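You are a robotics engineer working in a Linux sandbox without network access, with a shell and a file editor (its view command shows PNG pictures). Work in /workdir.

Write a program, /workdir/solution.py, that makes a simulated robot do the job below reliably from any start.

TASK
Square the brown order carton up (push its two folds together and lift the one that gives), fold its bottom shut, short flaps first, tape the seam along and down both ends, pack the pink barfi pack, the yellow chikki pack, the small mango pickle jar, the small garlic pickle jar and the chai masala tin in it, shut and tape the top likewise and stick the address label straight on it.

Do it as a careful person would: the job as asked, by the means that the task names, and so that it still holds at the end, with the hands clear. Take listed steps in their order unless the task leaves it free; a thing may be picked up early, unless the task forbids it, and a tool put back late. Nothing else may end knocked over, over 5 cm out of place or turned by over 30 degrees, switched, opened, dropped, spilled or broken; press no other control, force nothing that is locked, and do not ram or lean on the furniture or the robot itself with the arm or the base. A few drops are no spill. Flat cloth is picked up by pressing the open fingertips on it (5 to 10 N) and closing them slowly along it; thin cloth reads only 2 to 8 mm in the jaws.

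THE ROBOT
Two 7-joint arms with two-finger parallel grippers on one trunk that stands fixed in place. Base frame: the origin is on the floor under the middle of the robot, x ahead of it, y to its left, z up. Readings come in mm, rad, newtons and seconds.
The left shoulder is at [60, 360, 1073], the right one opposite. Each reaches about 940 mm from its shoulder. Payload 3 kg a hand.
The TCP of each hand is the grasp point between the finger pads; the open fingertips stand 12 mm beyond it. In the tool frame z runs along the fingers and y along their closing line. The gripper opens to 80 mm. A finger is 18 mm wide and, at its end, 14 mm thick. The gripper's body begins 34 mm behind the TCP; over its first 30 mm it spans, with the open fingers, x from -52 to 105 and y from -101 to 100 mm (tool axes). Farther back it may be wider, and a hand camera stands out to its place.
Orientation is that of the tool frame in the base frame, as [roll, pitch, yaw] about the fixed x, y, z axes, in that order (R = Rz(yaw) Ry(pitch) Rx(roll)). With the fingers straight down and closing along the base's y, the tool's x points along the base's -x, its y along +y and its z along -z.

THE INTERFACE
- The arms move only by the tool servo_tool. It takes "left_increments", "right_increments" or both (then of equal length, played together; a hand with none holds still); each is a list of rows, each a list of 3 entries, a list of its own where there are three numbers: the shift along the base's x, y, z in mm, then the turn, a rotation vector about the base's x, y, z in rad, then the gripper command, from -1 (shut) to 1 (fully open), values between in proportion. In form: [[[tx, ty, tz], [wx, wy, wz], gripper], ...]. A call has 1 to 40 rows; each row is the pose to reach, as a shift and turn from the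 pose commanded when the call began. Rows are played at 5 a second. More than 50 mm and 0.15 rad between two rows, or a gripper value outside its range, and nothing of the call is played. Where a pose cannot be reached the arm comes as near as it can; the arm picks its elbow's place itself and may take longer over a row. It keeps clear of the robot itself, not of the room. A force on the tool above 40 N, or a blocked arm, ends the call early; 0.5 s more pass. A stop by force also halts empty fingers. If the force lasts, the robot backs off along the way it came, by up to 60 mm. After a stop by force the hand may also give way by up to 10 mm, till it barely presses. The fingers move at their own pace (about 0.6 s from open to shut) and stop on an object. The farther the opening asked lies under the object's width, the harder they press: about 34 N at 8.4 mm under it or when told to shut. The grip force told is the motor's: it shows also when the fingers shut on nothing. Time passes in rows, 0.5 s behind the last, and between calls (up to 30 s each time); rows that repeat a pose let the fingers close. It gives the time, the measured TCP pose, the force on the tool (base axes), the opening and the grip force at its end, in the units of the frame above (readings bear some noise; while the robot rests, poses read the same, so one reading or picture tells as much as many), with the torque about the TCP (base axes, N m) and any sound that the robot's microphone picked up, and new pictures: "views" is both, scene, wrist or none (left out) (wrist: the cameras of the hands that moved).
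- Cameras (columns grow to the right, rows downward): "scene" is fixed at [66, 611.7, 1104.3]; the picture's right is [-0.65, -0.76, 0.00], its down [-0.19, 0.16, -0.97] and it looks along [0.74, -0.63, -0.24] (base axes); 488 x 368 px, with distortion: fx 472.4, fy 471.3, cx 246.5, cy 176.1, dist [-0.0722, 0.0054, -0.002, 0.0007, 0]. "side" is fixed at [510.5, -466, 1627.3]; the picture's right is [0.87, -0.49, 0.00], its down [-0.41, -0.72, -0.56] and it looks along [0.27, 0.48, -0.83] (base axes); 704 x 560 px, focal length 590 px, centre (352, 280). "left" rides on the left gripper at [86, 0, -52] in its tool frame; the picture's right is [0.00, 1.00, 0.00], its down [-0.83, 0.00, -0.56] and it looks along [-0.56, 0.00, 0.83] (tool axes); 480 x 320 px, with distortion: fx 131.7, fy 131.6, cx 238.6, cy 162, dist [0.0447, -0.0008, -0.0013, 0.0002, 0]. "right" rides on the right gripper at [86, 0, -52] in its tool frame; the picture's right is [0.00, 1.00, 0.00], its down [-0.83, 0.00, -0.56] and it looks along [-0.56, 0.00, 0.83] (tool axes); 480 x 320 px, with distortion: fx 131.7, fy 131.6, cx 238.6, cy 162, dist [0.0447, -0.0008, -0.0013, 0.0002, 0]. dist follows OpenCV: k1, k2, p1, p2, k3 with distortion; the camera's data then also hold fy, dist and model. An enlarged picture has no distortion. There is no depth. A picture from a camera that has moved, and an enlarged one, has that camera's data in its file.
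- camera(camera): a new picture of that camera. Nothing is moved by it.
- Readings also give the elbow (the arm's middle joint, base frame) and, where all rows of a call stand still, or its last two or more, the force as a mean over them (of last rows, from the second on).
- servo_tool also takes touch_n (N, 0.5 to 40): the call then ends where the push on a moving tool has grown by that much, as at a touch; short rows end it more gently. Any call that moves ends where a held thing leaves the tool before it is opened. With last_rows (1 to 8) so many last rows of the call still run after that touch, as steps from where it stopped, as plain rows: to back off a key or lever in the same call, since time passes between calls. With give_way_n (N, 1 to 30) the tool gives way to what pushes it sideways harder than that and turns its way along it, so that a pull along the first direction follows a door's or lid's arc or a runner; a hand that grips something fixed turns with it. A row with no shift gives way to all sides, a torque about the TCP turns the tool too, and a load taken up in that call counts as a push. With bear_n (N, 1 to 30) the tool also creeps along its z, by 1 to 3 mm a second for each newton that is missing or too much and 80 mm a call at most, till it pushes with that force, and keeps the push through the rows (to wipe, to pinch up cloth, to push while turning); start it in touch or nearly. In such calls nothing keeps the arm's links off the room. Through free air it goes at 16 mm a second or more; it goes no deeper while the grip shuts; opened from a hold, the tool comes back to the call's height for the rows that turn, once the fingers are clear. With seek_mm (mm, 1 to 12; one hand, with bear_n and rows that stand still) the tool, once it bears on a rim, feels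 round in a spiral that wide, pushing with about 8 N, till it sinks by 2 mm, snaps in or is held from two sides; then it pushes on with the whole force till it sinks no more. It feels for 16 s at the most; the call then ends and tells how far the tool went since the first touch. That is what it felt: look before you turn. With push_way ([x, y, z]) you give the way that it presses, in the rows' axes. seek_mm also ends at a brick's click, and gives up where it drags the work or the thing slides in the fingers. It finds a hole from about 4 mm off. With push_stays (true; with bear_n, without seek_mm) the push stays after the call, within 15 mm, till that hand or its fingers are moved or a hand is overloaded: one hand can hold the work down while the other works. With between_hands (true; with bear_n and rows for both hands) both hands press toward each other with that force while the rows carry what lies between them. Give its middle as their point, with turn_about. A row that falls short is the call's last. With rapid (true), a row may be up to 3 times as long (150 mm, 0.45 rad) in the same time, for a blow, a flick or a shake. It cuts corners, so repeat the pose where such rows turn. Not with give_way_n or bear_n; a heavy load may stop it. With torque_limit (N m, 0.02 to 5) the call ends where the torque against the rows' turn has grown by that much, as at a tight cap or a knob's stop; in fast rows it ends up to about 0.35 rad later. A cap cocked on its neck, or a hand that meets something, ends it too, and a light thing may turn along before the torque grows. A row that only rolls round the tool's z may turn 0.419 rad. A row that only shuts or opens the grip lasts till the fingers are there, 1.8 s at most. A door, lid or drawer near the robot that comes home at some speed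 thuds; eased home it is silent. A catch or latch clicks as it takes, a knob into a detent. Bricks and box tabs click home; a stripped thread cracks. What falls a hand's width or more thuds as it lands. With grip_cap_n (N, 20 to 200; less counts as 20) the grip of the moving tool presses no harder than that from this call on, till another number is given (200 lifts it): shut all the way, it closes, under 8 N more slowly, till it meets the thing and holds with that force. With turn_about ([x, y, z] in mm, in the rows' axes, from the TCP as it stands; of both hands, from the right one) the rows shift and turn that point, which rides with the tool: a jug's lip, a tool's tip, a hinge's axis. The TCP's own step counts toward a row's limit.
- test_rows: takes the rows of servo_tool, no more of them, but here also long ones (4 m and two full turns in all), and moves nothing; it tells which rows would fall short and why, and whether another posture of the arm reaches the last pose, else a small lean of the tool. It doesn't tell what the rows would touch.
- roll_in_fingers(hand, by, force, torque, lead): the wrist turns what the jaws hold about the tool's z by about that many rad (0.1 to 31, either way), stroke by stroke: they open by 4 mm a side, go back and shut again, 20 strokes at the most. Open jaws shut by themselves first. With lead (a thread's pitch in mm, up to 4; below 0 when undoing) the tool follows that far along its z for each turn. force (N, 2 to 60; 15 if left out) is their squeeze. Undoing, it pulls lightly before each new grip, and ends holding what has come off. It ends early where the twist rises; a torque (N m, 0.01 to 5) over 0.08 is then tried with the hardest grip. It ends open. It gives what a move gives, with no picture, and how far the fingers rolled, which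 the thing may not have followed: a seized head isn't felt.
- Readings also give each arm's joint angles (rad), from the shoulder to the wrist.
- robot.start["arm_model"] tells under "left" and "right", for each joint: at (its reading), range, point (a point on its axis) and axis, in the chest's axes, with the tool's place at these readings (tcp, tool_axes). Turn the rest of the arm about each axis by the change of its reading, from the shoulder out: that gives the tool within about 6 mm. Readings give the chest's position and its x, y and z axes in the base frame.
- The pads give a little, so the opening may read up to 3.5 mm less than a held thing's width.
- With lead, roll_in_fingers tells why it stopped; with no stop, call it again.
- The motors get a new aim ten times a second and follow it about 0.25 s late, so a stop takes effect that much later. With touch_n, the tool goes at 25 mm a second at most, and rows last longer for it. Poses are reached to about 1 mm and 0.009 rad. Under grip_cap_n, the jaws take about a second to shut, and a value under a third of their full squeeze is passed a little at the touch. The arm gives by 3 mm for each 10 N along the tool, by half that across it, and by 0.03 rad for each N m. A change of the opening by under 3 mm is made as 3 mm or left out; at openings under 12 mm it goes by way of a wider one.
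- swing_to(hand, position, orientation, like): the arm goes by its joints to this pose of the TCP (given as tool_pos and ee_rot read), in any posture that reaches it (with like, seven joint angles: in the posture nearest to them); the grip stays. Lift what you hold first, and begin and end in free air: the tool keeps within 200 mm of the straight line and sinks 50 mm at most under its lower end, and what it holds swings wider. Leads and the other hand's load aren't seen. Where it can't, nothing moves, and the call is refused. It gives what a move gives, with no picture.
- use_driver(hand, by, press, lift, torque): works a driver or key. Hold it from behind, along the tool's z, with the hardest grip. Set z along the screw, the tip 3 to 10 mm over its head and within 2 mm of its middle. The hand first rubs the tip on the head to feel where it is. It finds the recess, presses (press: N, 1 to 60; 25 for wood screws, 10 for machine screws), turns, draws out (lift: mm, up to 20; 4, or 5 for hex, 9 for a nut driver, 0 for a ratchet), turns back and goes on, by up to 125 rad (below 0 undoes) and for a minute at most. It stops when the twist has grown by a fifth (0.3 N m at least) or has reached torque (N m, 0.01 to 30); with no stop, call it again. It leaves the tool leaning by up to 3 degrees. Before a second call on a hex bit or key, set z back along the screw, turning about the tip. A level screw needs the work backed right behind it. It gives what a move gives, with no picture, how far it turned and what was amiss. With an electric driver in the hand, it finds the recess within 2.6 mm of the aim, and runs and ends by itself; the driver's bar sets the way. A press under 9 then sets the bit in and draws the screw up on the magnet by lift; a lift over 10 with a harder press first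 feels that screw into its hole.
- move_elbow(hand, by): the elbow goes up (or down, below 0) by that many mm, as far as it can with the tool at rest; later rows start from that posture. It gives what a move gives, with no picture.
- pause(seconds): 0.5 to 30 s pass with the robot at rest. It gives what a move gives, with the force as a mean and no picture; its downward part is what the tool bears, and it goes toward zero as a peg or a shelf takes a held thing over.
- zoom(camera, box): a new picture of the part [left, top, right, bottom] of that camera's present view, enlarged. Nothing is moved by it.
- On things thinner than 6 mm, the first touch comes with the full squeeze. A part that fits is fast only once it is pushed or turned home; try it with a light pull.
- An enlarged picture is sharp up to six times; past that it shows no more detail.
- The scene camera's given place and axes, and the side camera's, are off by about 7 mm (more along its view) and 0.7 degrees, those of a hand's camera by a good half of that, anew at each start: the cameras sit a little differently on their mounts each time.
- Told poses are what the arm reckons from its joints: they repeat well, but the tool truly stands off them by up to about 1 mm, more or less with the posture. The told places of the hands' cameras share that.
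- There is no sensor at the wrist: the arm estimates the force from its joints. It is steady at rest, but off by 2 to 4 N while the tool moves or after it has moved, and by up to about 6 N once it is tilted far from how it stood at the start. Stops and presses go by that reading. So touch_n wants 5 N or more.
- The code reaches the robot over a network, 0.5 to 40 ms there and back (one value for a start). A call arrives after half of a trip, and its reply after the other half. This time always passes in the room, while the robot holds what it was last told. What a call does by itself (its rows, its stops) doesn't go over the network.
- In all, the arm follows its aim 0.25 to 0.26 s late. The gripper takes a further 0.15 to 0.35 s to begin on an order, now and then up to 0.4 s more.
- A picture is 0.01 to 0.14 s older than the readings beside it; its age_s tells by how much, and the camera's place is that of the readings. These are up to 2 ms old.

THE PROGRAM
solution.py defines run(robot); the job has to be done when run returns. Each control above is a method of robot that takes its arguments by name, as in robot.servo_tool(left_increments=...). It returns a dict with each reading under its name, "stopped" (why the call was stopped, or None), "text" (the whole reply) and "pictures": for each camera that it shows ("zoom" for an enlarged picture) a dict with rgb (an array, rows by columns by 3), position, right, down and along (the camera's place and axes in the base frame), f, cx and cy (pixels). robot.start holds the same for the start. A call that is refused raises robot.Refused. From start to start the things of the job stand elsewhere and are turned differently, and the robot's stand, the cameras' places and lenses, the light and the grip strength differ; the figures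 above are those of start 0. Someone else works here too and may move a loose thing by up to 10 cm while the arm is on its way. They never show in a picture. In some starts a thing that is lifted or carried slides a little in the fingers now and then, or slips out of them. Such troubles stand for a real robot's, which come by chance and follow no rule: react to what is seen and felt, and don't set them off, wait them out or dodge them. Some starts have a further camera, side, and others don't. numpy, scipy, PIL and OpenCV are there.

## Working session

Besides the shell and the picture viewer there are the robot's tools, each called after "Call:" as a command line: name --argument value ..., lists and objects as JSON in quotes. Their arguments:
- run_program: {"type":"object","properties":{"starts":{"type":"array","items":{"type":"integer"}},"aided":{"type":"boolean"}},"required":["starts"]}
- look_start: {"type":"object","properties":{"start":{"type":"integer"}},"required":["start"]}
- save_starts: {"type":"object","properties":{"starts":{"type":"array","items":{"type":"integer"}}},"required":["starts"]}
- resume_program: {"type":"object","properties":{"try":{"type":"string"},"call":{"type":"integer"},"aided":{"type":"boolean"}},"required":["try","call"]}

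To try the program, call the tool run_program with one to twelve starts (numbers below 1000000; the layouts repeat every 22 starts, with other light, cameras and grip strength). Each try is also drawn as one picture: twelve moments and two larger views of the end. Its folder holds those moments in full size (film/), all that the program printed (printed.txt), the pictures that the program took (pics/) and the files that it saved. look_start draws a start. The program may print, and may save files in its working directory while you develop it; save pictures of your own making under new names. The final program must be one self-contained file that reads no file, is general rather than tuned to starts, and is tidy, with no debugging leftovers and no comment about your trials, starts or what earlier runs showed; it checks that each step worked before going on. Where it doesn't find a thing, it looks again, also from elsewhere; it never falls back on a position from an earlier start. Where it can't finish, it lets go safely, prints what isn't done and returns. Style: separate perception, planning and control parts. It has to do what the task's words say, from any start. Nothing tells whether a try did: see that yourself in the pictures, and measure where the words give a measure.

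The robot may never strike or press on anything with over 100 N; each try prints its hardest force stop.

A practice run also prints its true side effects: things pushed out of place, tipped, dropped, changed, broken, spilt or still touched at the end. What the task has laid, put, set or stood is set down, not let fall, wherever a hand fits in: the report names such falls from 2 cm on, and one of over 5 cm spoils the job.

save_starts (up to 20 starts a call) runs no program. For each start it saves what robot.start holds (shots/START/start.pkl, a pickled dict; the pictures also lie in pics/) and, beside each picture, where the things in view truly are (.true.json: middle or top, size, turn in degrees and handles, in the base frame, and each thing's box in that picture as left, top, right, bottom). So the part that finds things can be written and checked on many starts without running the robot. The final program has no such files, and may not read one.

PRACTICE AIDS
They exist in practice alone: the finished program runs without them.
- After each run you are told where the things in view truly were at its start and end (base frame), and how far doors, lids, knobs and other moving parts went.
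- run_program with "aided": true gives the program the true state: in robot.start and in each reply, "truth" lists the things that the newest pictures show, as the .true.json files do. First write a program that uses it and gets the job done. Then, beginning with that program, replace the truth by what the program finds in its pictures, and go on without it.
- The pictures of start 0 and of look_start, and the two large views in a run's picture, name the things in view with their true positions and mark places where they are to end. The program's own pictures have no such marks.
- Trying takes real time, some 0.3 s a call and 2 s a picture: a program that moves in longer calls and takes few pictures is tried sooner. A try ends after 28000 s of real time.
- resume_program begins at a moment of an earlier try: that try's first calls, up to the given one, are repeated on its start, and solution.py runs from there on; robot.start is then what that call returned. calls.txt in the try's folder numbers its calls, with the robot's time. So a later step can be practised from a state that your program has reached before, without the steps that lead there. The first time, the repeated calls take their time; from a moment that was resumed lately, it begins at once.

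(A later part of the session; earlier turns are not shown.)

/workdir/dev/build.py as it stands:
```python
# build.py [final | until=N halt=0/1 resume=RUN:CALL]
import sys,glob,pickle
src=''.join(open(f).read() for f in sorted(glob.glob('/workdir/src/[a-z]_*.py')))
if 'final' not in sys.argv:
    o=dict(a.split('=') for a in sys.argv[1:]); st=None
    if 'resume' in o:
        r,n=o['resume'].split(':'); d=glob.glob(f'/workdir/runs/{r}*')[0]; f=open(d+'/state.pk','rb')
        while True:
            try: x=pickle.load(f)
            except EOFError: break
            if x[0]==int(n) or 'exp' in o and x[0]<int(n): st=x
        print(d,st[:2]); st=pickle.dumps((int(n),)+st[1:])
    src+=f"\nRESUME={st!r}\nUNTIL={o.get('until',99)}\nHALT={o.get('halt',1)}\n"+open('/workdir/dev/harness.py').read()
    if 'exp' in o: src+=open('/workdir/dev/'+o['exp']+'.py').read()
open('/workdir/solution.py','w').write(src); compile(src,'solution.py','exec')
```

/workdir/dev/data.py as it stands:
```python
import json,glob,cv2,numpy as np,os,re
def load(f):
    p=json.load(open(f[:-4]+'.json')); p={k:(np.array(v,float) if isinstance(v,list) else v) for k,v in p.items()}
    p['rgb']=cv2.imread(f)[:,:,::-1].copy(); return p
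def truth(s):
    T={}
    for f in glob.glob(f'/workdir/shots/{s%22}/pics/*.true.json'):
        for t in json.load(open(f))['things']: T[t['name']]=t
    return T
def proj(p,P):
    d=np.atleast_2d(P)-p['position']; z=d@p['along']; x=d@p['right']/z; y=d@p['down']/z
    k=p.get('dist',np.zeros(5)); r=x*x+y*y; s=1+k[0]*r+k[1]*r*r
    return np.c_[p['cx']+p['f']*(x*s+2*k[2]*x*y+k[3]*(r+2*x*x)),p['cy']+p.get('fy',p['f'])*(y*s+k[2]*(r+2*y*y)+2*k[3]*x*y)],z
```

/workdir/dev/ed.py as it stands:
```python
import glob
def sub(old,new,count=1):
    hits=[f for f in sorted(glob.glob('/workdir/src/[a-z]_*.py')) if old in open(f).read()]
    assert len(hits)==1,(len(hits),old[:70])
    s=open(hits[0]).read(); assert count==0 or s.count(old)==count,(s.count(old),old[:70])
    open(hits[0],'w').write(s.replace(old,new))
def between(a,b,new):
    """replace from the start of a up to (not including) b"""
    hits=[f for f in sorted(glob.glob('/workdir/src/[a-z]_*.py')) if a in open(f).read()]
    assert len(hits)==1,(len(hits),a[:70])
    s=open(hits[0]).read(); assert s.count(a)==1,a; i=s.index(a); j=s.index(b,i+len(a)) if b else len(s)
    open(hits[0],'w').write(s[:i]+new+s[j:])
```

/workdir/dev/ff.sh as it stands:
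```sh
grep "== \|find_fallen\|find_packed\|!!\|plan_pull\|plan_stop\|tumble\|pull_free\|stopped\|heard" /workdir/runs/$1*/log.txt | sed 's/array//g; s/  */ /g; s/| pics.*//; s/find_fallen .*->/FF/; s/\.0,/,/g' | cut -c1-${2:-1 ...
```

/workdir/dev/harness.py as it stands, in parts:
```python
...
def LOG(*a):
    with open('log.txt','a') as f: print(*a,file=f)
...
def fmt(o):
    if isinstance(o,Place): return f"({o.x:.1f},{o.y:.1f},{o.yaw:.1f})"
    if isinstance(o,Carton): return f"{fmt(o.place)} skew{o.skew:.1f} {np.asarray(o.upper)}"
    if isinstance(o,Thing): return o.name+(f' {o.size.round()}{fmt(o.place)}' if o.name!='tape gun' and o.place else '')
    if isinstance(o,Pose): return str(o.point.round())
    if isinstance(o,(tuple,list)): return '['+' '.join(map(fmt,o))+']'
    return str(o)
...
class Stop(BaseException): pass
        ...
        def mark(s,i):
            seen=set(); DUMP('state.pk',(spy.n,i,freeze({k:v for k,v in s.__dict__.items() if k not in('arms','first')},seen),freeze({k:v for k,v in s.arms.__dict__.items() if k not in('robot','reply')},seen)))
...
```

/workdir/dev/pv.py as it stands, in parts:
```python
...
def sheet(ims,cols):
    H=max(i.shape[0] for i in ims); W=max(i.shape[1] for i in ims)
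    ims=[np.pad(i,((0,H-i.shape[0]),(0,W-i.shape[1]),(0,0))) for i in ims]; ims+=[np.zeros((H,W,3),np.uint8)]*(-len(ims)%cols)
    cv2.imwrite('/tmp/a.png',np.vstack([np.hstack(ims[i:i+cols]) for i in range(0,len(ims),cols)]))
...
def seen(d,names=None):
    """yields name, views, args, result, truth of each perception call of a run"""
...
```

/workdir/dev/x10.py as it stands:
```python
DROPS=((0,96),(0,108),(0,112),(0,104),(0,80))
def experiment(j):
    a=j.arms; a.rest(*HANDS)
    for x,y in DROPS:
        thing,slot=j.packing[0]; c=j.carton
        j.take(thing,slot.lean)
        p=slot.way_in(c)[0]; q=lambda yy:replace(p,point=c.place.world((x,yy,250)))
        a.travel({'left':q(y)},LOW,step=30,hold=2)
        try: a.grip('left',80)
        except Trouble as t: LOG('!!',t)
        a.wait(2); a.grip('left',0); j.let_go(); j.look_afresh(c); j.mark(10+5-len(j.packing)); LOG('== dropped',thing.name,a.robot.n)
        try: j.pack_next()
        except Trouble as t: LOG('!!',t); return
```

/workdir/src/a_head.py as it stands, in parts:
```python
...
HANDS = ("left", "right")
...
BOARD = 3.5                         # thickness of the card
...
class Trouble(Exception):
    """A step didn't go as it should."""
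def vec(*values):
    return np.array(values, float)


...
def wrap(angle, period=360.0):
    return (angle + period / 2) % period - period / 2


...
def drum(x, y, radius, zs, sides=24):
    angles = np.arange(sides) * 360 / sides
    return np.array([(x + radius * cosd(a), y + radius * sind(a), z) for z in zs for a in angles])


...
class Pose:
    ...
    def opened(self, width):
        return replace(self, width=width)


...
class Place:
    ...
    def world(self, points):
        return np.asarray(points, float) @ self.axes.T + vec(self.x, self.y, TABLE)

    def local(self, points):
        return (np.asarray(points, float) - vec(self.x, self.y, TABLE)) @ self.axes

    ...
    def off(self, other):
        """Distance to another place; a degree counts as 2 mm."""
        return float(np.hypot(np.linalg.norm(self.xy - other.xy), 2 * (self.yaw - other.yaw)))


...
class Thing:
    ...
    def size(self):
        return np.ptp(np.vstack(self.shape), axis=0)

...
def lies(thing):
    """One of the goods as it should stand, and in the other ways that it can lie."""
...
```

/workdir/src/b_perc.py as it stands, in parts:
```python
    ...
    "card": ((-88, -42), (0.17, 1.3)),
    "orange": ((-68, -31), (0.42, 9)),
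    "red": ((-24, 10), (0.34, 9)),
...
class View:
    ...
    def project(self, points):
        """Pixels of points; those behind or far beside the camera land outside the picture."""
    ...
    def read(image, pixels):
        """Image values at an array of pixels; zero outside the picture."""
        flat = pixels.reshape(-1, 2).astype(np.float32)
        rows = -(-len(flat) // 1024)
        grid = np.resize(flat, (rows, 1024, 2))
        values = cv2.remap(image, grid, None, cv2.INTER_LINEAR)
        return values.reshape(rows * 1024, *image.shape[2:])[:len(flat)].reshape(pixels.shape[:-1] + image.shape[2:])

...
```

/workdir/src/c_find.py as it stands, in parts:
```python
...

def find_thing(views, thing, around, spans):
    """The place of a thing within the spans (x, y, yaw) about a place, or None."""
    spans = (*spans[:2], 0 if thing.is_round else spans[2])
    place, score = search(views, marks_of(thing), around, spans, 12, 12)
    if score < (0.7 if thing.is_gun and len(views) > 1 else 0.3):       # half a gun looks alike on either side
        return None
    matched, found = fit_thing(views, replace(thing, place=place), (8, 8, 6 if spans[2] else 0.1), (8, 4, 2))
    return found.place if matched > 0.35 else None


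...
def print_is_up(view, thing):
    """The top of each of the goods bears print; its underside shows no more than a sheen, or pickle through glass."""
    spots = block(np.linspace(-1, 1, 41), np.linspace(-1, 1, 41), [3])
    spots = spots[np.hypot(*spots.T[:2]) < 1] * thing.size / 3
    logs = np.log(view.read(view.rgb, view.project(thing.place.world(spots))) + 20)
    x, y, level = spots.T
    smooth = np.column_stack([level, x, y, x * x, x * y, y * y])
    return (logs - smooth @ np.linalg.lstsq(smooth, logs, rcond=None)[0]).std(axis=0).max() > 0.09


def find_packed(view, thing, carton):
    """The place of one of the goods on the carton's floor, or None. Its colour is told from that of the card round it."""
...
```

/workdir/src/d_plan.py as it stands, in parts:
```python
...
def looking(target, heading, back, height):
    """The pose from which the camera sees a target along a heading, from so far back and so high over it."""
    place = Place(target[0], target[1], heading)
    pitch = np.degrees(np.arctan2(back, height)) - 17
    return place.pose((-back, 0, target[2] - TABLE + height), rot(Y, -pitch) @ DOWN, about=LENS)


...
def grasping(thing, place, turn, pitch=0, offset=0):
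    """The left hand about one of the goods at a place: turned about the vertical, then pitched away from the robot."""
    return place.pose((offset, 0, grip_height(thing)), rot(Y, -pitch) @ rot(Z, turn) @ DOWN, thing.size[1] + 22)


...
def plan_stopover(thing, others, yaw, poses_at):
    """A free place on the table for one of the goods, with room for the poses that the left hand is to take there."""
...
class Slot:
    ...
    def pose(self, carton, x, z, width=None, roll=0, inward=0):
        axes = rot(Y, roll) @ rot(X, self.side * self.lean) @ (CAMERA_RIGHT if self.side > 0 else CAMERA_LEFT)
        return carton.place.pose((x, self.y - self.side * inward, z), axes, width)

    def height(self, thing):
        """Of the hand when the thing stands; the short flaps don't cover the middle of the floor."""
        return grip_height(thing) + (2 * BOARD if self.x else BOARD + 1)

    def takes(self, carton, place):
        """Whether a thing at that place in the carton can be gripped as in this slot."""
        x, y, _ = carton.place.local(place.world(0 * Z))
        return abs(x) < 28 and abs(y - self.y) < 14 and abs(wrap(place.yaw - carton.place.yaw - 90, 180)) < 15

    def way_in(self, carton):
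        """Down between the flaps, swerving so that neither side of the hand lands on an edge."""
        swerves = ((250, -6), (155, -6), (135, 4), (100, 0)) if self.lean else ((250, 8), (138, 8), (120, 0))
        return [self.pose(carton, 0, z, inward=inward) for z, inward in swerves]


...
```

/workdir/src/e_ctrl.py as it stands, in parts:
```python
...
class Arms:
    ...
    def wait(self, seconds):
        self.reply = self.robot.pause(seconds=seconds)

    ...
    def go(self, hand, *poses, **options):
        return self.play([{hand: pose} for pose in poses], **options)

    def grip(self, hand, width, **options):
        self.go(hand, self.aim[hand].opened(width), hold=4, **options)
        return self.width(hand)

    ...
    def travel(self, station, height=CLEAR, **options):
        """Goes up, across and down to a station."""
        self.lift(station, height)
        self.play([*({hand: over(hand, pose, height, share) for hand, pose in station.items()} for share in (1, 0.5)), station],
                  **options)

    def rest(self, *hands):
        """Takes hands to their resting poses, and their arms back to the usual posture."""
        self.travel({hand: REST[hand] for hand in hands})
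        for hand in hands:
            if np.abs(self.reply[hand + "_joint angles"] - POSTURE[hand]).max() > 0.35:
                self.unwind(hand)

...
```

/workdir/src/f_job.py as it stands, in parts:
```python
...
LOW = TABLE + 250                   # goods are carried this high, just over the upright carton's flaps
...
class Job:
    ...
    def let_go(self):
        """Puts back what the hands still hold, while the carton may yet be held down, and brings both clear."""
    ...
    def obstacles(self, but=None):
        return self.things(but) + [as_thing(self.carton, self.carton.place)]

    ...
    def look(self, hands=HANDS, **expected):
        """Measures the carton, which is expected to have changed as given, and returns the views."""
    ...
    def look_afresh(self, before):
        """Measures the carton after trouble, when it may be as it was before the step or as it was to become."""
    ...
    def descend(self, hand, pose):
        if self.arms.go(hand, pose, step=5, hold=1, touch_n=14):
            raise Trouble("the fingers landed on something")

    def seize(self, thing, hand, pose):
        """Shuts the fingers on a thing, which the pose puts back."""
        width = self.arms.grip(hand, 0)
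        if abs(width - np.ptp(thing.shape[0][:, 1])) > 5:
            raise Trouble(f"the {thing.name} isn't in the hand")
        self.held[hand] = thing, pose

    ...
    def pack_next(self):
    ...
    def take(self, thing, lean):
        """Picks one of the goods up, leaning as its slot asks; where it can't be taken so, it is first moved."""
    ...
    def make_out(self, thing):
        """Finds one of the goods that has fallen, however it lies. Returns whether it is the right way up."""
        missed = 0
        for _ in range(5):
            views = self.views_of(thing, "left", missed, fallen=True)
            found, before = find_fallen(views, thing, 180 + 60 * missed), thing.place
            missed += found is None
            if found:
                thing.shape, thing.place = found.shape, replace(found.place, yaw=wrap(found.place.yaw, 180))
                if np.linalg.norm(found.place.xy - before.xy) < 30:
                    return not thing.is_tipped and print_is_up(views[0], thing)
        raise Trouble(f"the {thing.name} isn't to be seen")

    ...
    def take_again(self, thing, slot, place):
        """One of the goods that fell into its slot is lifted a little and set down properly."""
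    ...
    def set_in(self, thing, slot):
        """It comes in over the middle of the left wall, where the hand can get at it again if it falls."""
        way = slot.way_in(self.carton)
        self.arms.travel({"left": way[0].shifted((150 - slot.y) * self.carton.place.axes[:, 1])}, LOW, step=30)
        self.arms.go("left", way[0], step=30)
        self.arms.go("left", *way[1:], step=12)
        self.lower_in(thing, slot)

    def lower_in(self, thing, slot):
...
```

```bash
cd /workdir/dev; cat > e.py <<'E'
from ed import *
sub(".std(axis=0).max() > 0.09",".std(axis=0).max() > 0.1")
sub("return not thing.is_tipped and print_is_up(views[0], thing)","return not thing.is_tipped and all(print_is_up(view, thing) for view in views[:2])")
E
python3 e.py; cat > x12.py <<'E'


def experiment(j):
    a=j.arms; a.rest(*HANDS)
    for n in (0,1,2,0,0):
        thing,slot=j.packing[0]; c=j.carton
        j.take(thing,slot.lean)
        way=slot.way_in(c)
        a.travel({'left':way[0]},LOW,step=30,hold=2)
        if n: a.go('left',*way[1:n+1],step=12)
        try: a.grip('left',70)
        except Trouble as t: LOG('!!',t)
        a.wait(2); a.grip('left',0); j.let_go(); j.look_afresh(c); j.mark(10+5-len(j.packing)); LOG('== dropped',thing.name,a.robot.n)
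        try: j.pack_next()
        except Trouble as t: LOG('!!',t); return
E
python3 build.py resume=095_start27:213 exp=x12
```

```text
/workdir/runs/095_start27 (213, 10)
```

Call:
resume_program --try "095_start27" --call 213 --aided true

```text
start 27: the program ran to its end; ended at 1010 s after 242 calls; force stops 0; side effects: order chikki was dropped, not set down; order garlic was dropped, not set down; yellow chikki pack was let fall 22 cm into its place; small garlic pickle jar was let fall 21 cm into its place; picture: runs/103_start27/film.png
truly, at the start (base frame, mm): brown order carton middle [722.0, 62.0, 742.0], turned -87.0 degrees; pink barfi pack middle [788.0, 357.0, 758.0], turned 7.0 degrees; brown order carton inside top [678.0, 60.0, 828.0], turned -87.0 degrees; yellow chikki pack middle [899.0, 223.0, 755.0], turned -20.0 degrees; small mango pickle jar middle [659.0, 239.0, 761.0], turned -73.0 degrees; small garlic pickle jar middle [633.0, 341.0, 761.0], turned -88.0 degrees; chai masala tin middle [750.0, 252.0, 761.0], turned -93.0 degrees; address label middle [911.0, -274.0, 815.0], turned -82.0 degrees; brown order carton back bottom flap middle [637.0, -113.0, 752.0], turned to 0.0 degrees (shut 90.0, open 0.0); brown order carton right bottom flap middle [642.0, -147.0, 745.0], turned to -0.0 degrees (shut 90.0, open 0.0); brown order carton left bottom flap middle [630.0, 92.0, 749.0], turned to 0.0 degrees (shut 90.0, open 0.0); brown order carton back wall middle [730.0, -108.0, 752.0], turned to 178.0 degrees (shut 90.0, open 0.0); brown order carton front bottom flap middle [628.0, 57.0, 742.0], turned to 0.0 degrees (shut 90.0, open 0.0); brown order carton left wall middle [720.0, 97.0, 749.0], turned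 to 2.0 degrees (shut 90.0, open 0.0); brown order carton back top flap middle [824.0, -103.0, 752.0], turned to 0.0 degrees (shut 90.0, open 0.0); brown order carton left top flap middle [810.0, 101.0, 749.0], turned to 0.0 degrees (shut 90.0, open 0.0)
truly, at the end (base frame, mm): brown order carton middle [623.0, -141.0, 792.0], turned 156.0 degrees; pink barfi pack middle [753.0, -72.0, 765.0], turned -114.0 degrees; brown order carton inside top [659.0, -62.0, 748.0], turned 156.0 degrees; yellow chikki pack middle [668.0, -42.0, 758.0], turned -114.0 degrees; small mango pickle jar middle [584.0, -3.0, 769.0], turned 169.0 degrees; small garlic pickle jar middle [638.0, -110.0, 765.0], turned 158.0 degrees; chai masala tin middle [561.0, -51.0, 768.0], turned -28.0 degrees; address label middle [911.0, -274.0, 815.0], turned -82.0 degrees; brown order carton front top flap middle [623.0, -141.0, 886.0], turned to 0.1 degrees (shut 90.0, open 0.0); brown order carton left top flap middle [771.0, -112.0, 882.0], turned to -1.5 degrees (shut 90.0, open 0.0); brown order carton right top flap middle [547.0, -12.0, 882.0], turned to -0.5 degrees (shut 90.0, open 0.0); brown order carton back top flap middle [694.0, 17.0, 886.0], turned to 1.1 degrees (shut 90.0, open 0.0); brown order carton left wall middle [770.0, -112.0, 792.0], turned to 89.7 degrees (shut 90.0, open 0.0); brown order carton right wall middle [548.0, -12.0, 792.0], turned to 89.7 degrees (shut 90.0, open 0.0); brown order carton back wall middle [694.0, 17.0, 792.0], turned to 90.3 degrees (shut 90.0, open 0.0); brown order carton front bottom flap middle [641.0, -102.0, 742.0], turned to 90.0 degrees (shut 90.0, open 0.0)
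truly, parts that move: brown order carton back bottom flap turns from 90 (shut) to 0 (open) degrees: 0 at the start, 0 to 90.1 on the way, 90 at the end; brown order carton right bottom flap turns from 90 (shut) to 0 (open) degrees: -0 at the start, -0 to 89.9 on the way, 89.7 at the end; brown order carton left bottom flap turns from 90 (shut) to 0 (open) degrees: 0 at the start, 0 to 89.9 on the way, 89.7 at the end; brown order carton back wall turns from 90 (shut) to 0 (open) degrees: 178 at the start, 90.3 to 178 on the way, 90.3 at the end; brown order carton front bottom flap turns from 90 (shut) to 0 (open) degrees: 0 at the start, 0 to 90.1 on the way, 90 at the end; brown order carton left wall turns from 90 (shut) to 0 (open) degrees: 2 at the start, 2 to 89.7 on the way, 89.7 at the end; brown order carton back top flap turns from 90 (shut) to 0 (open) degrees: 0 at the start, 0 to 1.2 on the way, 1.1 at the end; brown order carton left top flap turns from 90 (shut) to 0 (open) degrees: 0 at the start, -1.5 to 0 on the way, -1.5 at the end
```

```bash
cd /workdir/dev; sh ff.sh 103 150 120 | grep -v "tumble>\|>tumble"; cat ../runs/103*/printed.txt; grep take_again ../runs/103*/log.txt | cut -c1-120
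```

```text
#225 t558 experiment>grip l[649.9 -81. 989.5] F[ 2.4 0.8 -2.1] w69.9 g0.1 heard: thud
== dropped chai masala tin 237
 find_packed chai masala tin [54. 54. 42.](649.9,-80.9,-0.0) -> (646.8,-85.6,65.6) | [649, -84, 765.0]y-27.0t0 
 plan_stopover -> (760,180,0.0) 0.0s
#247 t596 lower_in>release l[631.9 -82. 790.1] F[1.1 2.4 1.6] w52.5 stopped in row 5 (left hand): the force on the tool changed by as much as was aske
 find_packed chai masala tin [54. 54. 42.](649.9,-80.9,-0.0) -> (571.1,-46.6,65.5) | [566, -45, 768.0]y-29.0t0 
#273 t647 experiment>grip l[666.9 -41.8 878.2] F[-0.2 0.2 0.1] w69.5 g0.1 heard: thud
== dropped mango pickle jar 286
 find_packed mango pickle jar [54. 54. 43.](666.9,-41.8,0.0) -> (667.2,-43.5,65.6) | [667, -41, 765.0]y172.0t0 
 plan_stopover -> (760,180,0.0) 0.0s
#296 t694 lower_in>release l[654.8 -27.2 790.6] F[-0.4 1.4 0.1] w53.1 stopped in row 5 (left hand): the force on the tool changed by as much as was as
 find_packed mango pickle jar [54. 54. 43.](666.9,-41.8,0.0) -> (588.9,1.6,65.5) | [583, -2, 769.0]y169.0t0 
== dropped barfi pack 334
 find_packed barfi pack [100. 55. 36.](670.4,-35,6.9) -> (670.2,-34.5,65.6) | [671, -34, 762.0]y-114.0t0 
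 plan_stopover -> (760,180,0.0) 0.0s
#345 t797 lower_in>release l[686.3 -42.3 783.7] F[ 2.5 1.9 -1. ] w54.6 stopped in row 6 (left hand): the force on the tool changed by as much as was a
 find_packed barfi pack [100. 55. 36.](670.4,-35,6.9) -> (749.5,-71,65.4) | [753, -72, 765.0]y-114.0t0 
 plan_stopover -> (760,220,0.0) 0.0s
#382 t868 experiment>grip l[668.1 -42.8 989.4] F[ 1.3 2. -1.5] w69.5 g0.0 heard: thud
== dropped chikki pack 394
 find_packed chikki pack [90. 50. 30.](668.1,-42.8,-0.3) -> (671.2,-38.3,61.5) | [668, -42, 758.0]y-114.0t0 
 plan_stopover -> (760,180,0.0) 0.0s
#404 t914 lower_in>release l[671.1 -34.9 774.5] F[-2.5 1.8 0.1] w49.6 stopped in row 6 (left hand): the force on the tool changed by as much as was as
 find_packed chikki pack [90. 50. 30.](668.1,-42.8,-0.3) -> (671.3,-38.5,61.5) | [668, -42, 758.0]y-114.0t0 
#423 t955 experiment>grip l[ 637.4 -110.9 989.5] F[-0.4 2.3 -1.7] w69.5 g0.1 heard: thud
== dropped garlic pickle jar 436
 find_packed garlic pickle jar [54. 54. 43.](637.4,-110.9,0.0) -> (638.4,-110.2,65.4) | [638, -110, 765.0]y158.0t0 
 plan_stopover -> (760,180,0.0) 0.0s
 find_packed garlic pickle jar [54. 54. 43.](637.4,-110.9,0.0) -> (638.4,-110.2,65.5) | [638, -110, 765.0]y158.0t0 
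== end #455 t1010
#241 t585 take_again>travel l[650.3 -81.6 989.9] F[-0.1 -0.8 -0.2] w80.0 
#242 t588 pack_next>take_again l[646.6 -88.4 822.9] F[ 0.7  0.8 -0.3] w80.0 
#243 t591 take_again>descend l[646.5 -88.2 786.3] F[2.  2.6 1.4] w80.0 
#245 t594 pack_next>take_again l[646.5 -88.3 804.8] F[ 1.3  1.6 -2.8] w52.5 
#246 t595 take_again>lower_in l[631.5 -81.6 802.7] F[ 2.1 -0.7 -1.8] w52.5 
#255 t612 take_again>lower_in l[649.6 -81.1 989.3] F[-0.4  1.3 -2.5] w29.6 
#290 t683 take_again>travel l[666.8 -42.2 990.1] F[ 1.  -0.5 -0.6] w80.0 
#291 t687 pack_next>take_again l[670.7 -34.5 823.8] F[ 1.1  1.2 -0.7] w80.0 
#292 t689 take_again>descend l[671.1 -34.7 787.2] F[1.  1.3 1.4] w80.0 
#294 t692 pack_next>take_again l[671.4 -35.1 806. ] F[ 0.9 -1.2 -3.1] w53.1 
#295 t693 take_again>lower_in l[654.9 -27.7 804. ] F[ 2.5  0.9 -3.8] w53.1 
#304 t711 take_again>lower_in l[666.7 -42.4 989.8] F[ 2.4  0.2 -2.4] w30.4 
#339 t785 take_again>travel l[667.1 -41.6 989.5] F[ 0.4 -1.3 -1.8] w79.6 
#340 t789 pack_next>take_again l[669.9 -34.4 816.2] F[ 0.9 -0.9 -0.4] w79.6 
#341 t791 take_again>descend l[670.1 -34.4 780.1] F[ 2.6  1.  -0.5] w79.6 
#343 t794 pack_next>take_again l[670.2 -34.5 798.1] F[ 1.8  0.8 -5. ] w54.6 
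#344 t796 take_again>lower_in l[685.7 -41.7 796.6] F[ 0.7  2.9 -2.2] w54.6 
#353 t814 take_again>lower_in l[666.9 -41.9 988.7] F[ 1.1  0.6 -0.5] w29.6 
#398 t902 take_again>travel l[667.8 -42.7 990. ] F[ 1.3 -1.9 -0.8] w80.0 
#399 t906 pack_next>take_again l[672.6 -35.6 811.7] F[ 0.4 -0.1  0.1] w80.0 
#400 t908 take_again>descend l[672.2 -35.5 774.7] F[-1.2  1.6 -2.4] w80.0 
#402 t912 pack_next>take_again l[672.2 -35.7 793.5] F[ 0.7  1.3 -2.3] w49.6 
#403 t912 take_again>lower_in l[670.7 -35.8 791. ] F[ 0.2  0.9 -1.9] w49.6 
#406 t919 take_again>lower_in l[667.7 -42.7 990.3] F[ 1.   1.6 -3.6] w62.6 
#440 t985 take_again>travel l[ 637.  -111.   990.3] F[ 1.7  3.5 -1.9] w80.0 
#441 t988 pack_next>take_again l[ 640.4 -105.6  821.8] F[ 1.5  0.2 -1.6] w80.0 
#442 t991 take_again>descend l[ 640.4 -105.5  785.2] F[ 1.6  0.  -0.2] w80.0 
#444 t994 pack_next>take_again l[ 639.9 -105.4  803.9] F[ 0.1  1.3 -4.4] w53.1 
#445 t994 take_again>lower_in l[ 640.2 -105.3  801.3] F[-0.3  0.7 -3.2] w53.1 
#448 t1001 take_again>lower_in l[ 636.8 -111.   990.1] F[ 2.2  1.4 -3.3] w66.1 
```

```bash
cd /workdir/dev; cat > e.py <<'E'
from ed import *
between('    def pack_next(self):','    def take(self, thing, lean):','''    def pack_next(self):
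        arms, (thing, slot) = self.arms, self.packing[0]
        arms.rest(*HANDS)
        if thing not in self.strays or not self.is_inside(thing):
            self.take(thing, slot.lean)
            self.set_in(thing, slot)
        elif slot.takes(self.carton, thing):
            self.take_again(thing, slot)
        self.look()
        arms.rest("right")
        if not self.is_inside(thing):
            raise Trouble(f"the {thing.name} isn't in the carton")
        del self.packing[0]

    def is_inside(self, thing):
        """Looks into the carton for one of the goods, and notes how it lies there."""
        middle = self.carton.place
        self.arms.travel({"left": looking(middle.world(0 * Z), middle.yaw - 90, 0, 370)}, hold=2)
        view = self.arms.view("left")
        for lie in lies(thing):
            place = find_packed(view, lie, self.carton)
            if place:
                thing.shape, thing.place = lie.shape, place
                return True
        return False

''')
between('    def take_again(self, thing, slot, place):','    def set_in(','''    def take_again(self, thing, slot):
        """One of the goods that fell into its slot is lifted and set down properly."""
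        arms, carton = self.arms, self.carton
        x, z = np.clip(carton.place.local(thing.place.world(0 * Z))[0], -17, 17), slot.height(thing)
        way = slot.way_in(carton)
        arms.travel({"left": way[0].opened(80)}, LOW)
        arms.go("left", *way[1:], slot.pose(carton, x, z + 40), step=12)
        self.descend("left", slot.pose(carton, x, z + BOARD))
        free = plan_stopover(thing, self.obstacles(but=thing), 0, lambda at: [grasping(thing, at, -180)])
        self.seize(thing, "left", grasping(thing, free, -180))
        arms.go("left", slot.pose(carton, x, z + 22), way[-1], step=10)
        self.lower_in(thing, slot)

''')
between('    def takes(self, carton, place):','    def way_in(','''    def takes(self, carton, thing):
        """Whether a thing that lies in the carton can be gripped as in this slot."""
        x, y, _ = carton.place.local(thing.place.world(0 * Z))
        askew = abs(wrap(thing.place.yaw - carton.place.yaw - 90, 180))
        return abs(x) < 28 and abs(y - self.y) < 14 and askew < 15 and not thing.is_tipped

''')
E
python3 e.py; grep -n "look_inside" ../src/*; cat > x12.py <<'E'


def experiment(j):
    a=j.arms; a.rest(*HANDS)
    for n in (None,None,None,0,0):
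        if n is None: j.pack_next(); j.mark(10+5-len(j.packing)); LOG('== packed',a.robot.n); continue
        thing,slot=j.packing[0]; c=j.carton
        j.take(thing,slot.lean)
        way=slot.way_in(c)
        a.travel({'left':way[0]},LOW,step=30,hold=2)
        if n: a.go('left',*way[1:n+1],step=12)
        try: a.grip('left',70)
        except Trouble as t: LOG('!!',t)
        a.wait(2); a.grip('left',0); j.let_go(); j.look_afresh(c); j.mark(10+5-len(j.packing)); LOG('== dropped',thing.name,a.robot.n)
        try: j.pack_next()
        except Trouble as t: LOG('!!',t); return
E
python3 build.py resume=095_start27:213 exp=x12
```

```text
/workdir/runs/095_start27 (213, 10)
```

Call:
resume_program --try "095_start27" --call 213 --aided true

```text
start 27: the program ran to its end; ended at 904 s after 188 calls; force stops 0; side effects: order chikki was dropped, not set down; order garlic was dropped, not set down; yellow chikki pack was let fall 22 cm into its place; small garlic pickle jar was let fall 21 cm into its place; picture: runs/104_start27/film.png
truly, at the start (base frame, mm): brown order carton middle [722.0, 62.0, 742.0], turned -87.0 degrees; pink barfi pack middle [788.0, 357.0, 758.0], turned 7.0 degrees; brown order carton inside top [678.0, 60.0, 828.0], turned -87.0 degrees; yellow chikki pack middle [899.0, 223.0, 755.0], turned -20.0 degrees; small mango pickle jar middle [659.0, 239.0, 761.0], turned -73.0 degrees; small garlic pickle jar middle [633.0, 341.0, 761.0], turned -88.0 degrees; chai masala tin middle [750.0, 252.0, 761.0], turned -93.0 degrees; address label middle [911.0, -274.0, 815.0], turned -82.0 degrees; brown order carton back bottom flap middle [637.0, -113.0, 752.0], turned to 0.0 degrees (shut 90.0, open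 0.0); brown order carton right bottom flap middle [642.0, -147.0, 745.0], turned to -0.0 degrees (shut 90.0, open 0.0); brown order carton left bottom flap middle [630.0, 92.0, 749.0], turned to 0.0 degrees (shut 90.0, open 0.0); brown order carton back wall middle [730.0, -108.0, 752.0], turned to 178.0 degrees (shut 90.0, open 0.0); brown order carton front bottom flap middle [628.0, 57.0, 742.0], turned to 0.0 degrees (shut 90.0, open 0.0); brown order carton left wall middle [720.0, 97.0, 749.0], turned to 2.0 degrees (shut 90.0, open 0.0); brown order carton back top flap middle [824.0, -103.0, 752.0], turned to 0.0 degrees (shut 90.0, open 0.0); brown order carton left top flap middle [810.0, 101.0, 749.0], turned to 0.0 degrees (shut 90.0, open 0.0)
truly, at the end (base frame, mm): brown order carton middle [623.0, -141.0, 792.0], turned 156.0 degrees; pink barfi pack middle [754.0, -73.0, 765.0], turned -115.0 degrees; brown order carton inside top [659.0, -62.0, 748.0], turned 156.0 degrees; yellow chikki pack middle [668.0, -41.0, 758.0], turned -114.0 degrees; small mango pickle jar middle [588.0, 4.0, 769.0], turned 171.0 degrees; small garlic pickle jar middle [637.0, -109.0, 765.0], turned 158.0 degrees; chai masala tin middle [564.0, -49.0, 768.0], turned -26.0 degrees; address label middle [911.0, -274.0, 815.0], turned -82.0 degrees; brown order carton front top flap middle [623.0, -141.0, 886.0], turned to 0.1 degrees (shut 90.0, open 0.0); brown order carton right top flap middle [547.0, -11.0, 882.0], turned to -0.6 degrees (shut 90.0, open 0.0); brown order carton left top flap middle [771.0, -112.0, 882.0], turned to -1.4 degrees (shut 90.0, open 0.0); brown order carton back top flap middle [694.0, 17.0, 886.0], turned to 1.2 degrees (shut 90.0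, open 0.0); brown order carton right wall middle [547.0, -11.0, 792.0], turned to 89.7 degrees (shut 90.0, open 0.0); brown order carton left wall middle [770.0, -112.0, 792.0], turned to 89.7 degrees (shut 90.0, open 0.0); brown order carton back wall middle [694.0, 18.0, 792.0], turned to 90.3 degrees (shut 90.0, open 0.0); brown order carton front bottom flap middle [641.0, -101.0, 742.0], turned to 90.0 degrees (shut 90.0, open 0.0)
truly, parts that move: brown order carton back bottom flap turns from 90 (shut) to 0 (open) degrees: 0 at the start, 0 to 90.1 on the way, 90 at the end; brown order carton right bottom flap turns from 90 (shut) to 0 (open) degrees: -0 at the start, -0 to 89.9 on the way, 89.7 at the end; brown order carton left bottom flap turns from 90 (shut) to 0 (open) degrees: 0 at the start, 0 to 89.9 on the way, 89.7 at the end; brown order carton back wall turns from 90 (shut) to 0 (open) degrees: 178 at the start, 90.3 to 178 on the way, 90.3 at the end; brown order carton front bottom flap turns from 90 (shut) to 0 (open) degrees: 0 at the start, 0 to 90.1 on the way, 90 at the end; brown order carton left wall turns from 90 (shut) to 0 (open) degrees: 2 at the start, 2 to 89.7 on the way, 89.7 at the end; brown order carton back top flap turns from 90 (shut) to 0 (open) degrees: 0 at the start, 0 to 1.2 on the way, 1.2 at the end; brown order carton left top flap turns from 90 (shut) to 0 (open) degrees: 0 at the start, -1.5 to 0 on the way, -1.4 at the end
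```

```bash
cd /workdir/dev; grep "== " ../runs/104*/log.txt; sed -i 's/^DROPS=.*/DROPS=((0,112),(0,104),(0,112))/' x10.py; cat build.py | head -30
```

```text
== packed 244
== packed 274
== packed 305
== dropped chikki pack 340
== dropped garlic pickle jar 382
== end #401 t904
# build.py [final | until=N halt=0/1 resume=RUN:CALL]
import sys,glob,pickle
src=''.join(open(f).read() for f in sorted(glob.glob('/workdir/src/[a-z]_*.py')))
if 'final' not in sys.argv:
    o=dict(a.split('=') for a in sys.argv[1:]); st=None
    if 'resume' in o:
        r,n=o['resume'].split(':'); d=glob.glob(f'/workdir/runs/{r}*')[0]; f=open(d+'/state.pk','rb')
        while True:
            try: x=pickle.load(f)
            except EOFError: break
            if x[0]==int(n) or 'exp' in o and x[0]<int(n): st=x
        print(d,st[:2]); st=pickle.dumps((int(n),)+st[1:])
    src+=f"\nRESUME={st!r}\nUNTIL={o.get('until',99)}\nHALT={o.get('halt',1)}\n"+open('/workdir/dev/harness.py').read()
    if 'exp' in o: src+=open('/workdir/dev/'+o['exp']+'.py').read()
open('/workdir/solution.py','w').write(src); compile(src,'solution.py','exec')
```

```bash
cd /workdir/dev; sed -n '272,276p' ../runs/104*/calls.txt; python3 build.py resume=104_start27:274 exp=x10
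```

```text
272 650.0 s servo_tool
273 652.7 s servo_tool
274 652.7 s camera
275 653.6 s servo_tool
276 656.7 s servo_tool
/workdir/runs/104_start27 (274, 12)
```

Call:
resume_program --try "104_start27" --call 274 --aided true

```text
start 27: the program ran to its end; ended at 1296 s after 321 calls; force stops 0; side effects: order garlic was dropped, not set down; small garlic pickle jar was let fall 21 cm into its place; picture: runs/105_start27/film.png
truly, at the start (base frame, mm): brown order carton middle [722.0, 62.0, 742.0], turned -87.0 degrees; pink barfi pack middle [788.0, 357.0, 758.0], turned 7.0 degrees; brown order carton inside top [678.0, 60.0, 828.0], turned -87.0 degrees; yellow chikki pack middle [899.0, 223.0, 755.0], turned -20.0 degrees; small mango pickle jar middle [659.0, 239.0, 761.0], turned -73.0 degrees; small garlic pickle jar middle [633.0, 341.0, 761.0], turned -88.0 degrees; chai masala tin middle [750.0, 252.0, 761.0], turned -93.0 degrees; address label middle [911.0, -274.0, 815.0], turned -82.0 degrees; brown order carton back bottom flap middle [637.0, -113.0, 752.0], turned to 0.0 degrees (shut 90.0, open 0.0); brown order carton right bottom flap middle [642.0, -147.0, 745.0], turned to -0.0 degrees (shut 90.0, open 0.0); brown order carton left bottom flap middle [630.0, 92.0, 749.0], turned to 0.0 degrees (shut 90.0, open 0.0); brown order carton back wall middle [730.0, -108.0, 752.0], turned to 178.0 degrees (shut 90.0, open 0.0); brown order carton front bottom flap middle [628.0, 57.0, 742.0], turned to 0.0 degrees (shut 90.0, open 0.0); brown order carton left wall middle [720.0, 97.0, 749.0], turned to 2.0 degrees (shut 90.0, open 0.0); brown order carton back top flap middle [824.0, -103.0, 752.0], turned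 to 0.0 degrees (shut 90.0, open 0.0); brown order carton left top flap middle [810.0, 101.0, 749.0], turned to 0.0 degrees (shut 90.0, open 0.0)
truly, at the end (base frame, mm): brown order carton middle [622.0, -142.0, 792.0], turned 155.0 degrees; pink barfi pack middle [753.0, -72.0, 765.0], turned -115.0 degrees; yellow chikki pack middle [671.0, -35.0, 758.0], turned -115.0 degrees; small mango pickle jar middle [588.0, 3.0, 769.0], turned 171.0 degrees; small garlic pickle jar middle [748.0, 142.0, 761.0], turned 157.0 degrees; chai masala tin middle [563.0, -50.0, 768.0], turned -27.0 degrees; address label middle [911.0, -274.0, 815.0], turned -82.0 degrees; brown order carton back top flap middle [693.0, 15.0, 886.0], turned to 1.3 degrees (shut 90.0, open 0.0); brown order carton back wall middle [693.0, 16.0, 792.0], turned to 90.3 degrees (shut 90.0, open 0.0); brown order carton right top flap middle [546.0, -12.0, 882.0], turned to -0.6 degrees (shut 90.0, open 0.0); brown order carton left top flap middle [769.0, -114.0, 882.0], turned to -1.5 degrees (shut 90.0, open 0.0); brown order carton front top flap middle [622.0, -142.0, 886.0], turned to 0.1 degrees (shut 90.0, open 0.0); brown order carton right wall middle [547.0, -12.0, 792.0], turned to 89.7 degrees (shut 90.0, open 0.0); brown order carton left wall middle [768.0, -114.0, 792.0], turned to 89.7 degrees (shut 90.0, open 0.0); brown order carton right bottom flap middle [586.0, -30.0, 745.0], turned to 89.7 degrees (shut 90.0, open 0.0); brown order carton left bottom flap middle [729.0, -96.0, 745.0], turned to 89.7 degrees (shut 90.0, open 0.0)
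truly, parts that move: brown order carton back bottom flap turns from 90 (shut) to 0 (open) degrees: 0 at the start, 0 to 90.1 on the way, 90 at the end; brown order carton right bottom flap turns from 90 (shut) to 0 (open) degrees: -0 at the start, -0 to 89.9 on the way, 89.7 at the end; brown order carton left bottom flap turns from 90 (shut) to 0 (open) degrees: 0 at the start, 0 to 89.9 on the way, 89.7 at the end; brown order carton back wall turns from 90 (shut) to 0 (open) degrees: 178 at the start, 90.3 to 178 on the way, 90.3 at the end; brown order carton front bottom flap turns from 90 (shut) to 0 (open) degrees: 0 at the start, 0 to 90.1 on the way, 90 at the end; brown order carton left wall turns from 90 (shut) to 0 (open) degrees: 2 at the start, 2 to 89.7 on the way, 89.7 at the end; brown order carton back top flap turns from 90 (shut) to 0 (open) degrees: 0 at the start, 0 to 1.4 on the way, 1.3 at the end; brown order carton left top flap turns from 90 (shut) to 0 (open) degrees: 0 at the start, -1.5 to 0 on the way, -1.5 at the end
```

```bash
cd /workdir/dev; sh ff.sh 105 150 120 | grep -v "tumble>\|>tumble"; cat ../runs/105*/printed.txt
```

```text
#287 t682 experiment>grip l[704. 40.4 988.8] F[ 0.5 0.6 -1.4] w79.8 g0.1 heard: thud
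== dropped barfi pack 300
 find_packed barfi pack [100. 55. 36.](704,40.3,7.0) -> None | [769, 136, 758.0]y86.0t180 
 find_packed barfi pack [ 36. 55. 100.](704,40.3,7.0) -> None | [769, 136, 758.0]y86.0t180 
 find_packed barfi pack [100. 36. 55.](704,40.3,7.0) -> None | [769, 136, 758.0]y86.0t180 
 FF barfi pack [100. 55. 36.](770.8,134.2,-93.9) | [769, 136, 758.0]y86.0t180 
 FF barfi pack [100. 55. 36.](769.7,134.6,-94.3) | [769, 136, 758.0]y86.0t180 
 plan_stopover -> (660,240,45.0) 0.1s
 FF barfi pack [ 36. 55. 100.](659.3,240.7,45.7) | [659, 241, 790.0]y-45.0t90 
 plan_stopover -> (720,280,45.0) 0.0s
 FF barfi pack [100. 55. 36.](720.5,280.6,44.9) | [720, 282, 758.0]y45.0t0 
 find_packed barfi pack [100. 55. 36.](719.7,281.3,45.0) -> (751.1,-71.9,65.2) | [753, -72, 765.0]y-115.0t0 
 plan_stopover -> (760,220,0.0) 0.0s
#423 t956 experiment>grip l[701.7 31.4 989.6] F[ 0.8 1.5 -3.3] w79.6 g0.1 heard: thud
== dropped chikki pack 436
 find_packed chikki pack [90. 50. 30.](701.7,31.4,-0.2) -> None | [735, 104, 755.0]y64.0t180 
 find_packed chikki pack [30. 50. 90.](701.7,31.4,-0.2) -> None | [735, 104, 755.0]y64.0t180 
 find_packed chikki pack [90. 30. 50.](701.7,31.4,-0.2) -> None | [735, 104, 755.0]y64.0t180 
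 FF chikki pack [90. 50. 30.](735.1,102.8,-116.4) | [735, 104, 755.0]y64.0t180 
 FF chikki pack [90. 50. 30.](735.2,102.9,-116.0) | [735, 104, 755.0]y64.0t180 
 plan_stopover -> (660,240,45.0) 0.1s
 FF chikki pack [30. 50. 90.](660.4,241,46.0) | [660, 241, 785.0]y61.0t90 
 plan_stopover -> (720,280,45.0) 0.0s
 FF chikki pack [90. 50. 30.](721.4,280.8,44.9) | [721, 281, 755.0]y45.0t0 
 find_packed chikki pack [90. 50. 30.](720.8,281,45.1) -> (669.7,-39,65.2) | [671, -35, 758.0]y-115.0t0 
#541 t1199 experiment>grip l[704.6 39.4 989.9] F[ 2.2 1.3 -2.8] w79.6 g0.1 heard: thud
== dropped garlic pickle jar 553
 find_packed garlic pickle jar [54. 54. 43.](704.6,39.4,0.0) -> None | [748, 142, 761.0]y157.0t180 
 find_packed garlic pickle jar [43. 54. 54.](704.6,39.4,0.0) -> None | [748, 142, 761.0]y157.0t180 
 FF garlic pickle jar [54. 54. 43.](748.4,140.1,0.0) | [748, 142, 761.0]y157.0t180 
 FF None | [748, 142, 761.0]y157.0t180 
 FF None | [748, 142, 761.0]y157.0t180 
 FF None | [748, 142, 761.0]y157.0t180 
 FF None | [748, 142, 761.0]y157.0t180 
!! the garlic pickle jar isn't to be seen
== end #595 t1296
```

```bash
cd /workdir/dev; cat > y1.py <<'E'
from pv import *
ims=[]
d=glob.glob('/workdir/runs/105*')[0]
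k=0
for name,views,a,r,T in seen(d,['find_fallen']):
    if 'garlic' not in a[0].name: continue
    k+=1
    if k>2: break
    for v in views:
        u=v.project(vec(748,142,765)).astype(int); x,y=max(u[0]-40,0),max(u[1]-40,0)
        ims.append(cv2.resize(v.rgb[y:y+80,x:x+80,::-1].astype(np.uint8),(200,200),interpolation=cv2.INTER_CUBIC))
        t=v.read(v.tint,v.project(drum(748,142,13,[783],8))).mean(0); print(np.degrees(np.arctan2(t[1],t[0])),np.hypot(*t))
sheet(ims,6)
E
python3 y1.py
```

```text
-31.361952 1.1510416
-23.922737 0.89549935
-26.810328 0.38632002
-24.845852 0.8257573
-25.463099 0.92310977
-33.26148 1.1904162
```

View /tmp/a.png

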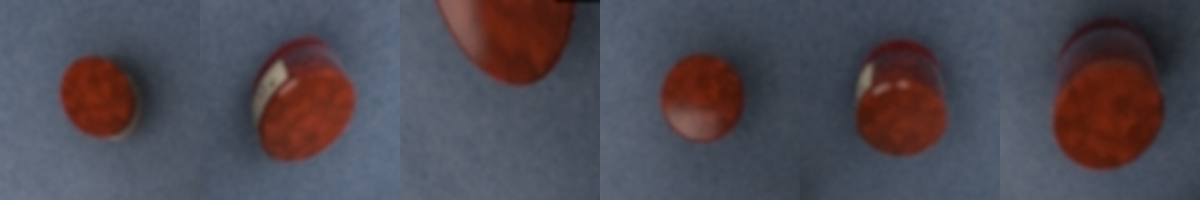

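```bash
cd /workdir/dev; cat > y2.py <<'E'
from pv import *
def hue(v,t):
    x=v.read(v.tint,v.project(t.place.world(drum(0,0,19,[t.size[2]],12)))); return np.median(np.degrees(np.arctan2(x[:,1],x[:,0])))
R={}
for d in sorted(glob.glob('/workdir/runs/102*')):
    for name,views,a,r,T in seen(d,['find_fallen']):
        if r is not None and 'mango' in r.name: print([round(hue(v,r)) for v in views])
for d in sorted(glob.glob('/workdir/runs/09[0-5]*')):
    s=set()
    for name,views,a,r,T in seen(d,['find_thing']):
        if r is None or not 'jar' in a[0].name or len(views)>1 or a[0].name in s: continue
        s.add(a[0].name); R.setdefault(a[0].name,[]).append(hue(views[0],replace(a[0],place=r)))
for k,v in R.items(): print(k,np.array(v))
E
python3 y2.py; grep -n '"red"' ../src/* | cut -c1-140
```

```text
[-30, -69, -67]
[-61, -69, -67]
garlic pickle jar [-0.  -0.7 -1.  -0.5 -2.2 -2.5 -1.6 -2.4 -2.  -1.7]
mango pickle jar [-51.2 -44.4 -47.5 -46.1 -52.9 -53.3 -48.2 -52.8 -46.3 -51.8 -49.8]
../src/a_head.py:232:             jar("garlic pickle jar", "red", 43)]
../src/a_head.py:233:    gun = Thing("tape gun", "red", [block((-105, 26), (-11, 11), (18, 40)), drum(84, 27, 54, (5, 53)),
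../src/b_perc.py:9:    "red": ((-24, 10), (0.34, 9)),
../src/b_perc.py:14:HUE_FROM_CARD = {"green": (-130, -45), "yellow": (-45, -11), "orange": (-11, 32), "red": (32, 64), "pink": (64, 120)}
../src/c_find.py:37:        handle = [("red", block(np.linspace(-100, -10, 6), [0], [40]), 0.3), ("red", block((-90, -50), (-32, 32), [40]),
../src/c_find.py:41:                             ("orange", drum(84, -27, 46, [51], 12)[7:12], 0.25), ("red", block((74, 94), [-54], [51]), 
../src/c_find.py:43:        return handle + [("red", hub, 0.4), ("grey", hub, -0.4), ("orange", drum(84, 27, 46, [53], 8), 0.35)]
```

```bash
cd /workdir/dev; cat > e.py <<'E'
from ed import *
sub('"orange": ((-68, -31), (0.42, 9)),','"orange": ((-73, -35), (0.42, 9)),')
sub('"red": ((-24, 10), (0.34, 9)),','"red": ((-35, 10), (0.34, 9)),')
E
python3 e.py; cat > y3.py <<'E'
from pv import *
from multiprocessing import Pool
def one(d):
    o=[]
    for name,views,a,r,T in seen(d,['find_thing','find_fallen']):
        if a[0].colour not in('red','orange','grey'): continue
        n=globals()[name](views,*a)
        if name=='find_fallen': o.append(f"{d[-11:]} {fmt(r)} {fmt(n)}")
        elif (n is None)!=(r is None) or n and n.off(r)>1.5: o.append(f"{d[-11:]} {a[0].name} {len(views)} {fmt(r)} {fmt(n)}")
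    return o
with Pool(4) as p:
    for o in p.map(one,sorted(glob.glob('/workdir/runs/09[0-5]*')+glob.glob('/workdir/runs/10[25]*'))): print(*o,sep='\n',end='\n' if o else '')
E
time python3 y3.py
```

```text
102_start27 mango pickle jar [54. 54. 43.](690.0,81.2,0.0) mango pickle jar [54. 54. 43.](690.0,81.2,0.0)
102_start27 mango pickle jar [54. 54. 43.](689.6,81.3,0.0) mango pickle jar [54. 54. 43.](689.6,81.3,0.0)
102_start27 mango pickle jar 1 None (688.7,80.4,0.0)
102_start27 None None
102_start27 None None
102_start27 None None
102_start27 None None
102_start27 None None
105_start27 garlic pickle jar [54. 54. 43.](748.4,140.1,0.0) garlic pickle jar [54. 54. 43.](748.4,140.1,0.0)
105_start27 None garlic pickle jar [54. 54. 43.](748.8,141.1,0.0)
105_start27 None garlic pickle jar [54. 54. 43.](749.1,141.4,0.0)
105_start27 None garlic pickle jar [54. 54. 43.](749.0,141.6,0.0)
105_start27 None garlic pickle jar [54. 54. 43.](748.6,141.7,0.0)
real	0m18.850s
user	0m32.895s
sys	0m1.535s
```

```bash
cd /workdir/dev; python3 build.py halt=0
```

```text
(no output)
```

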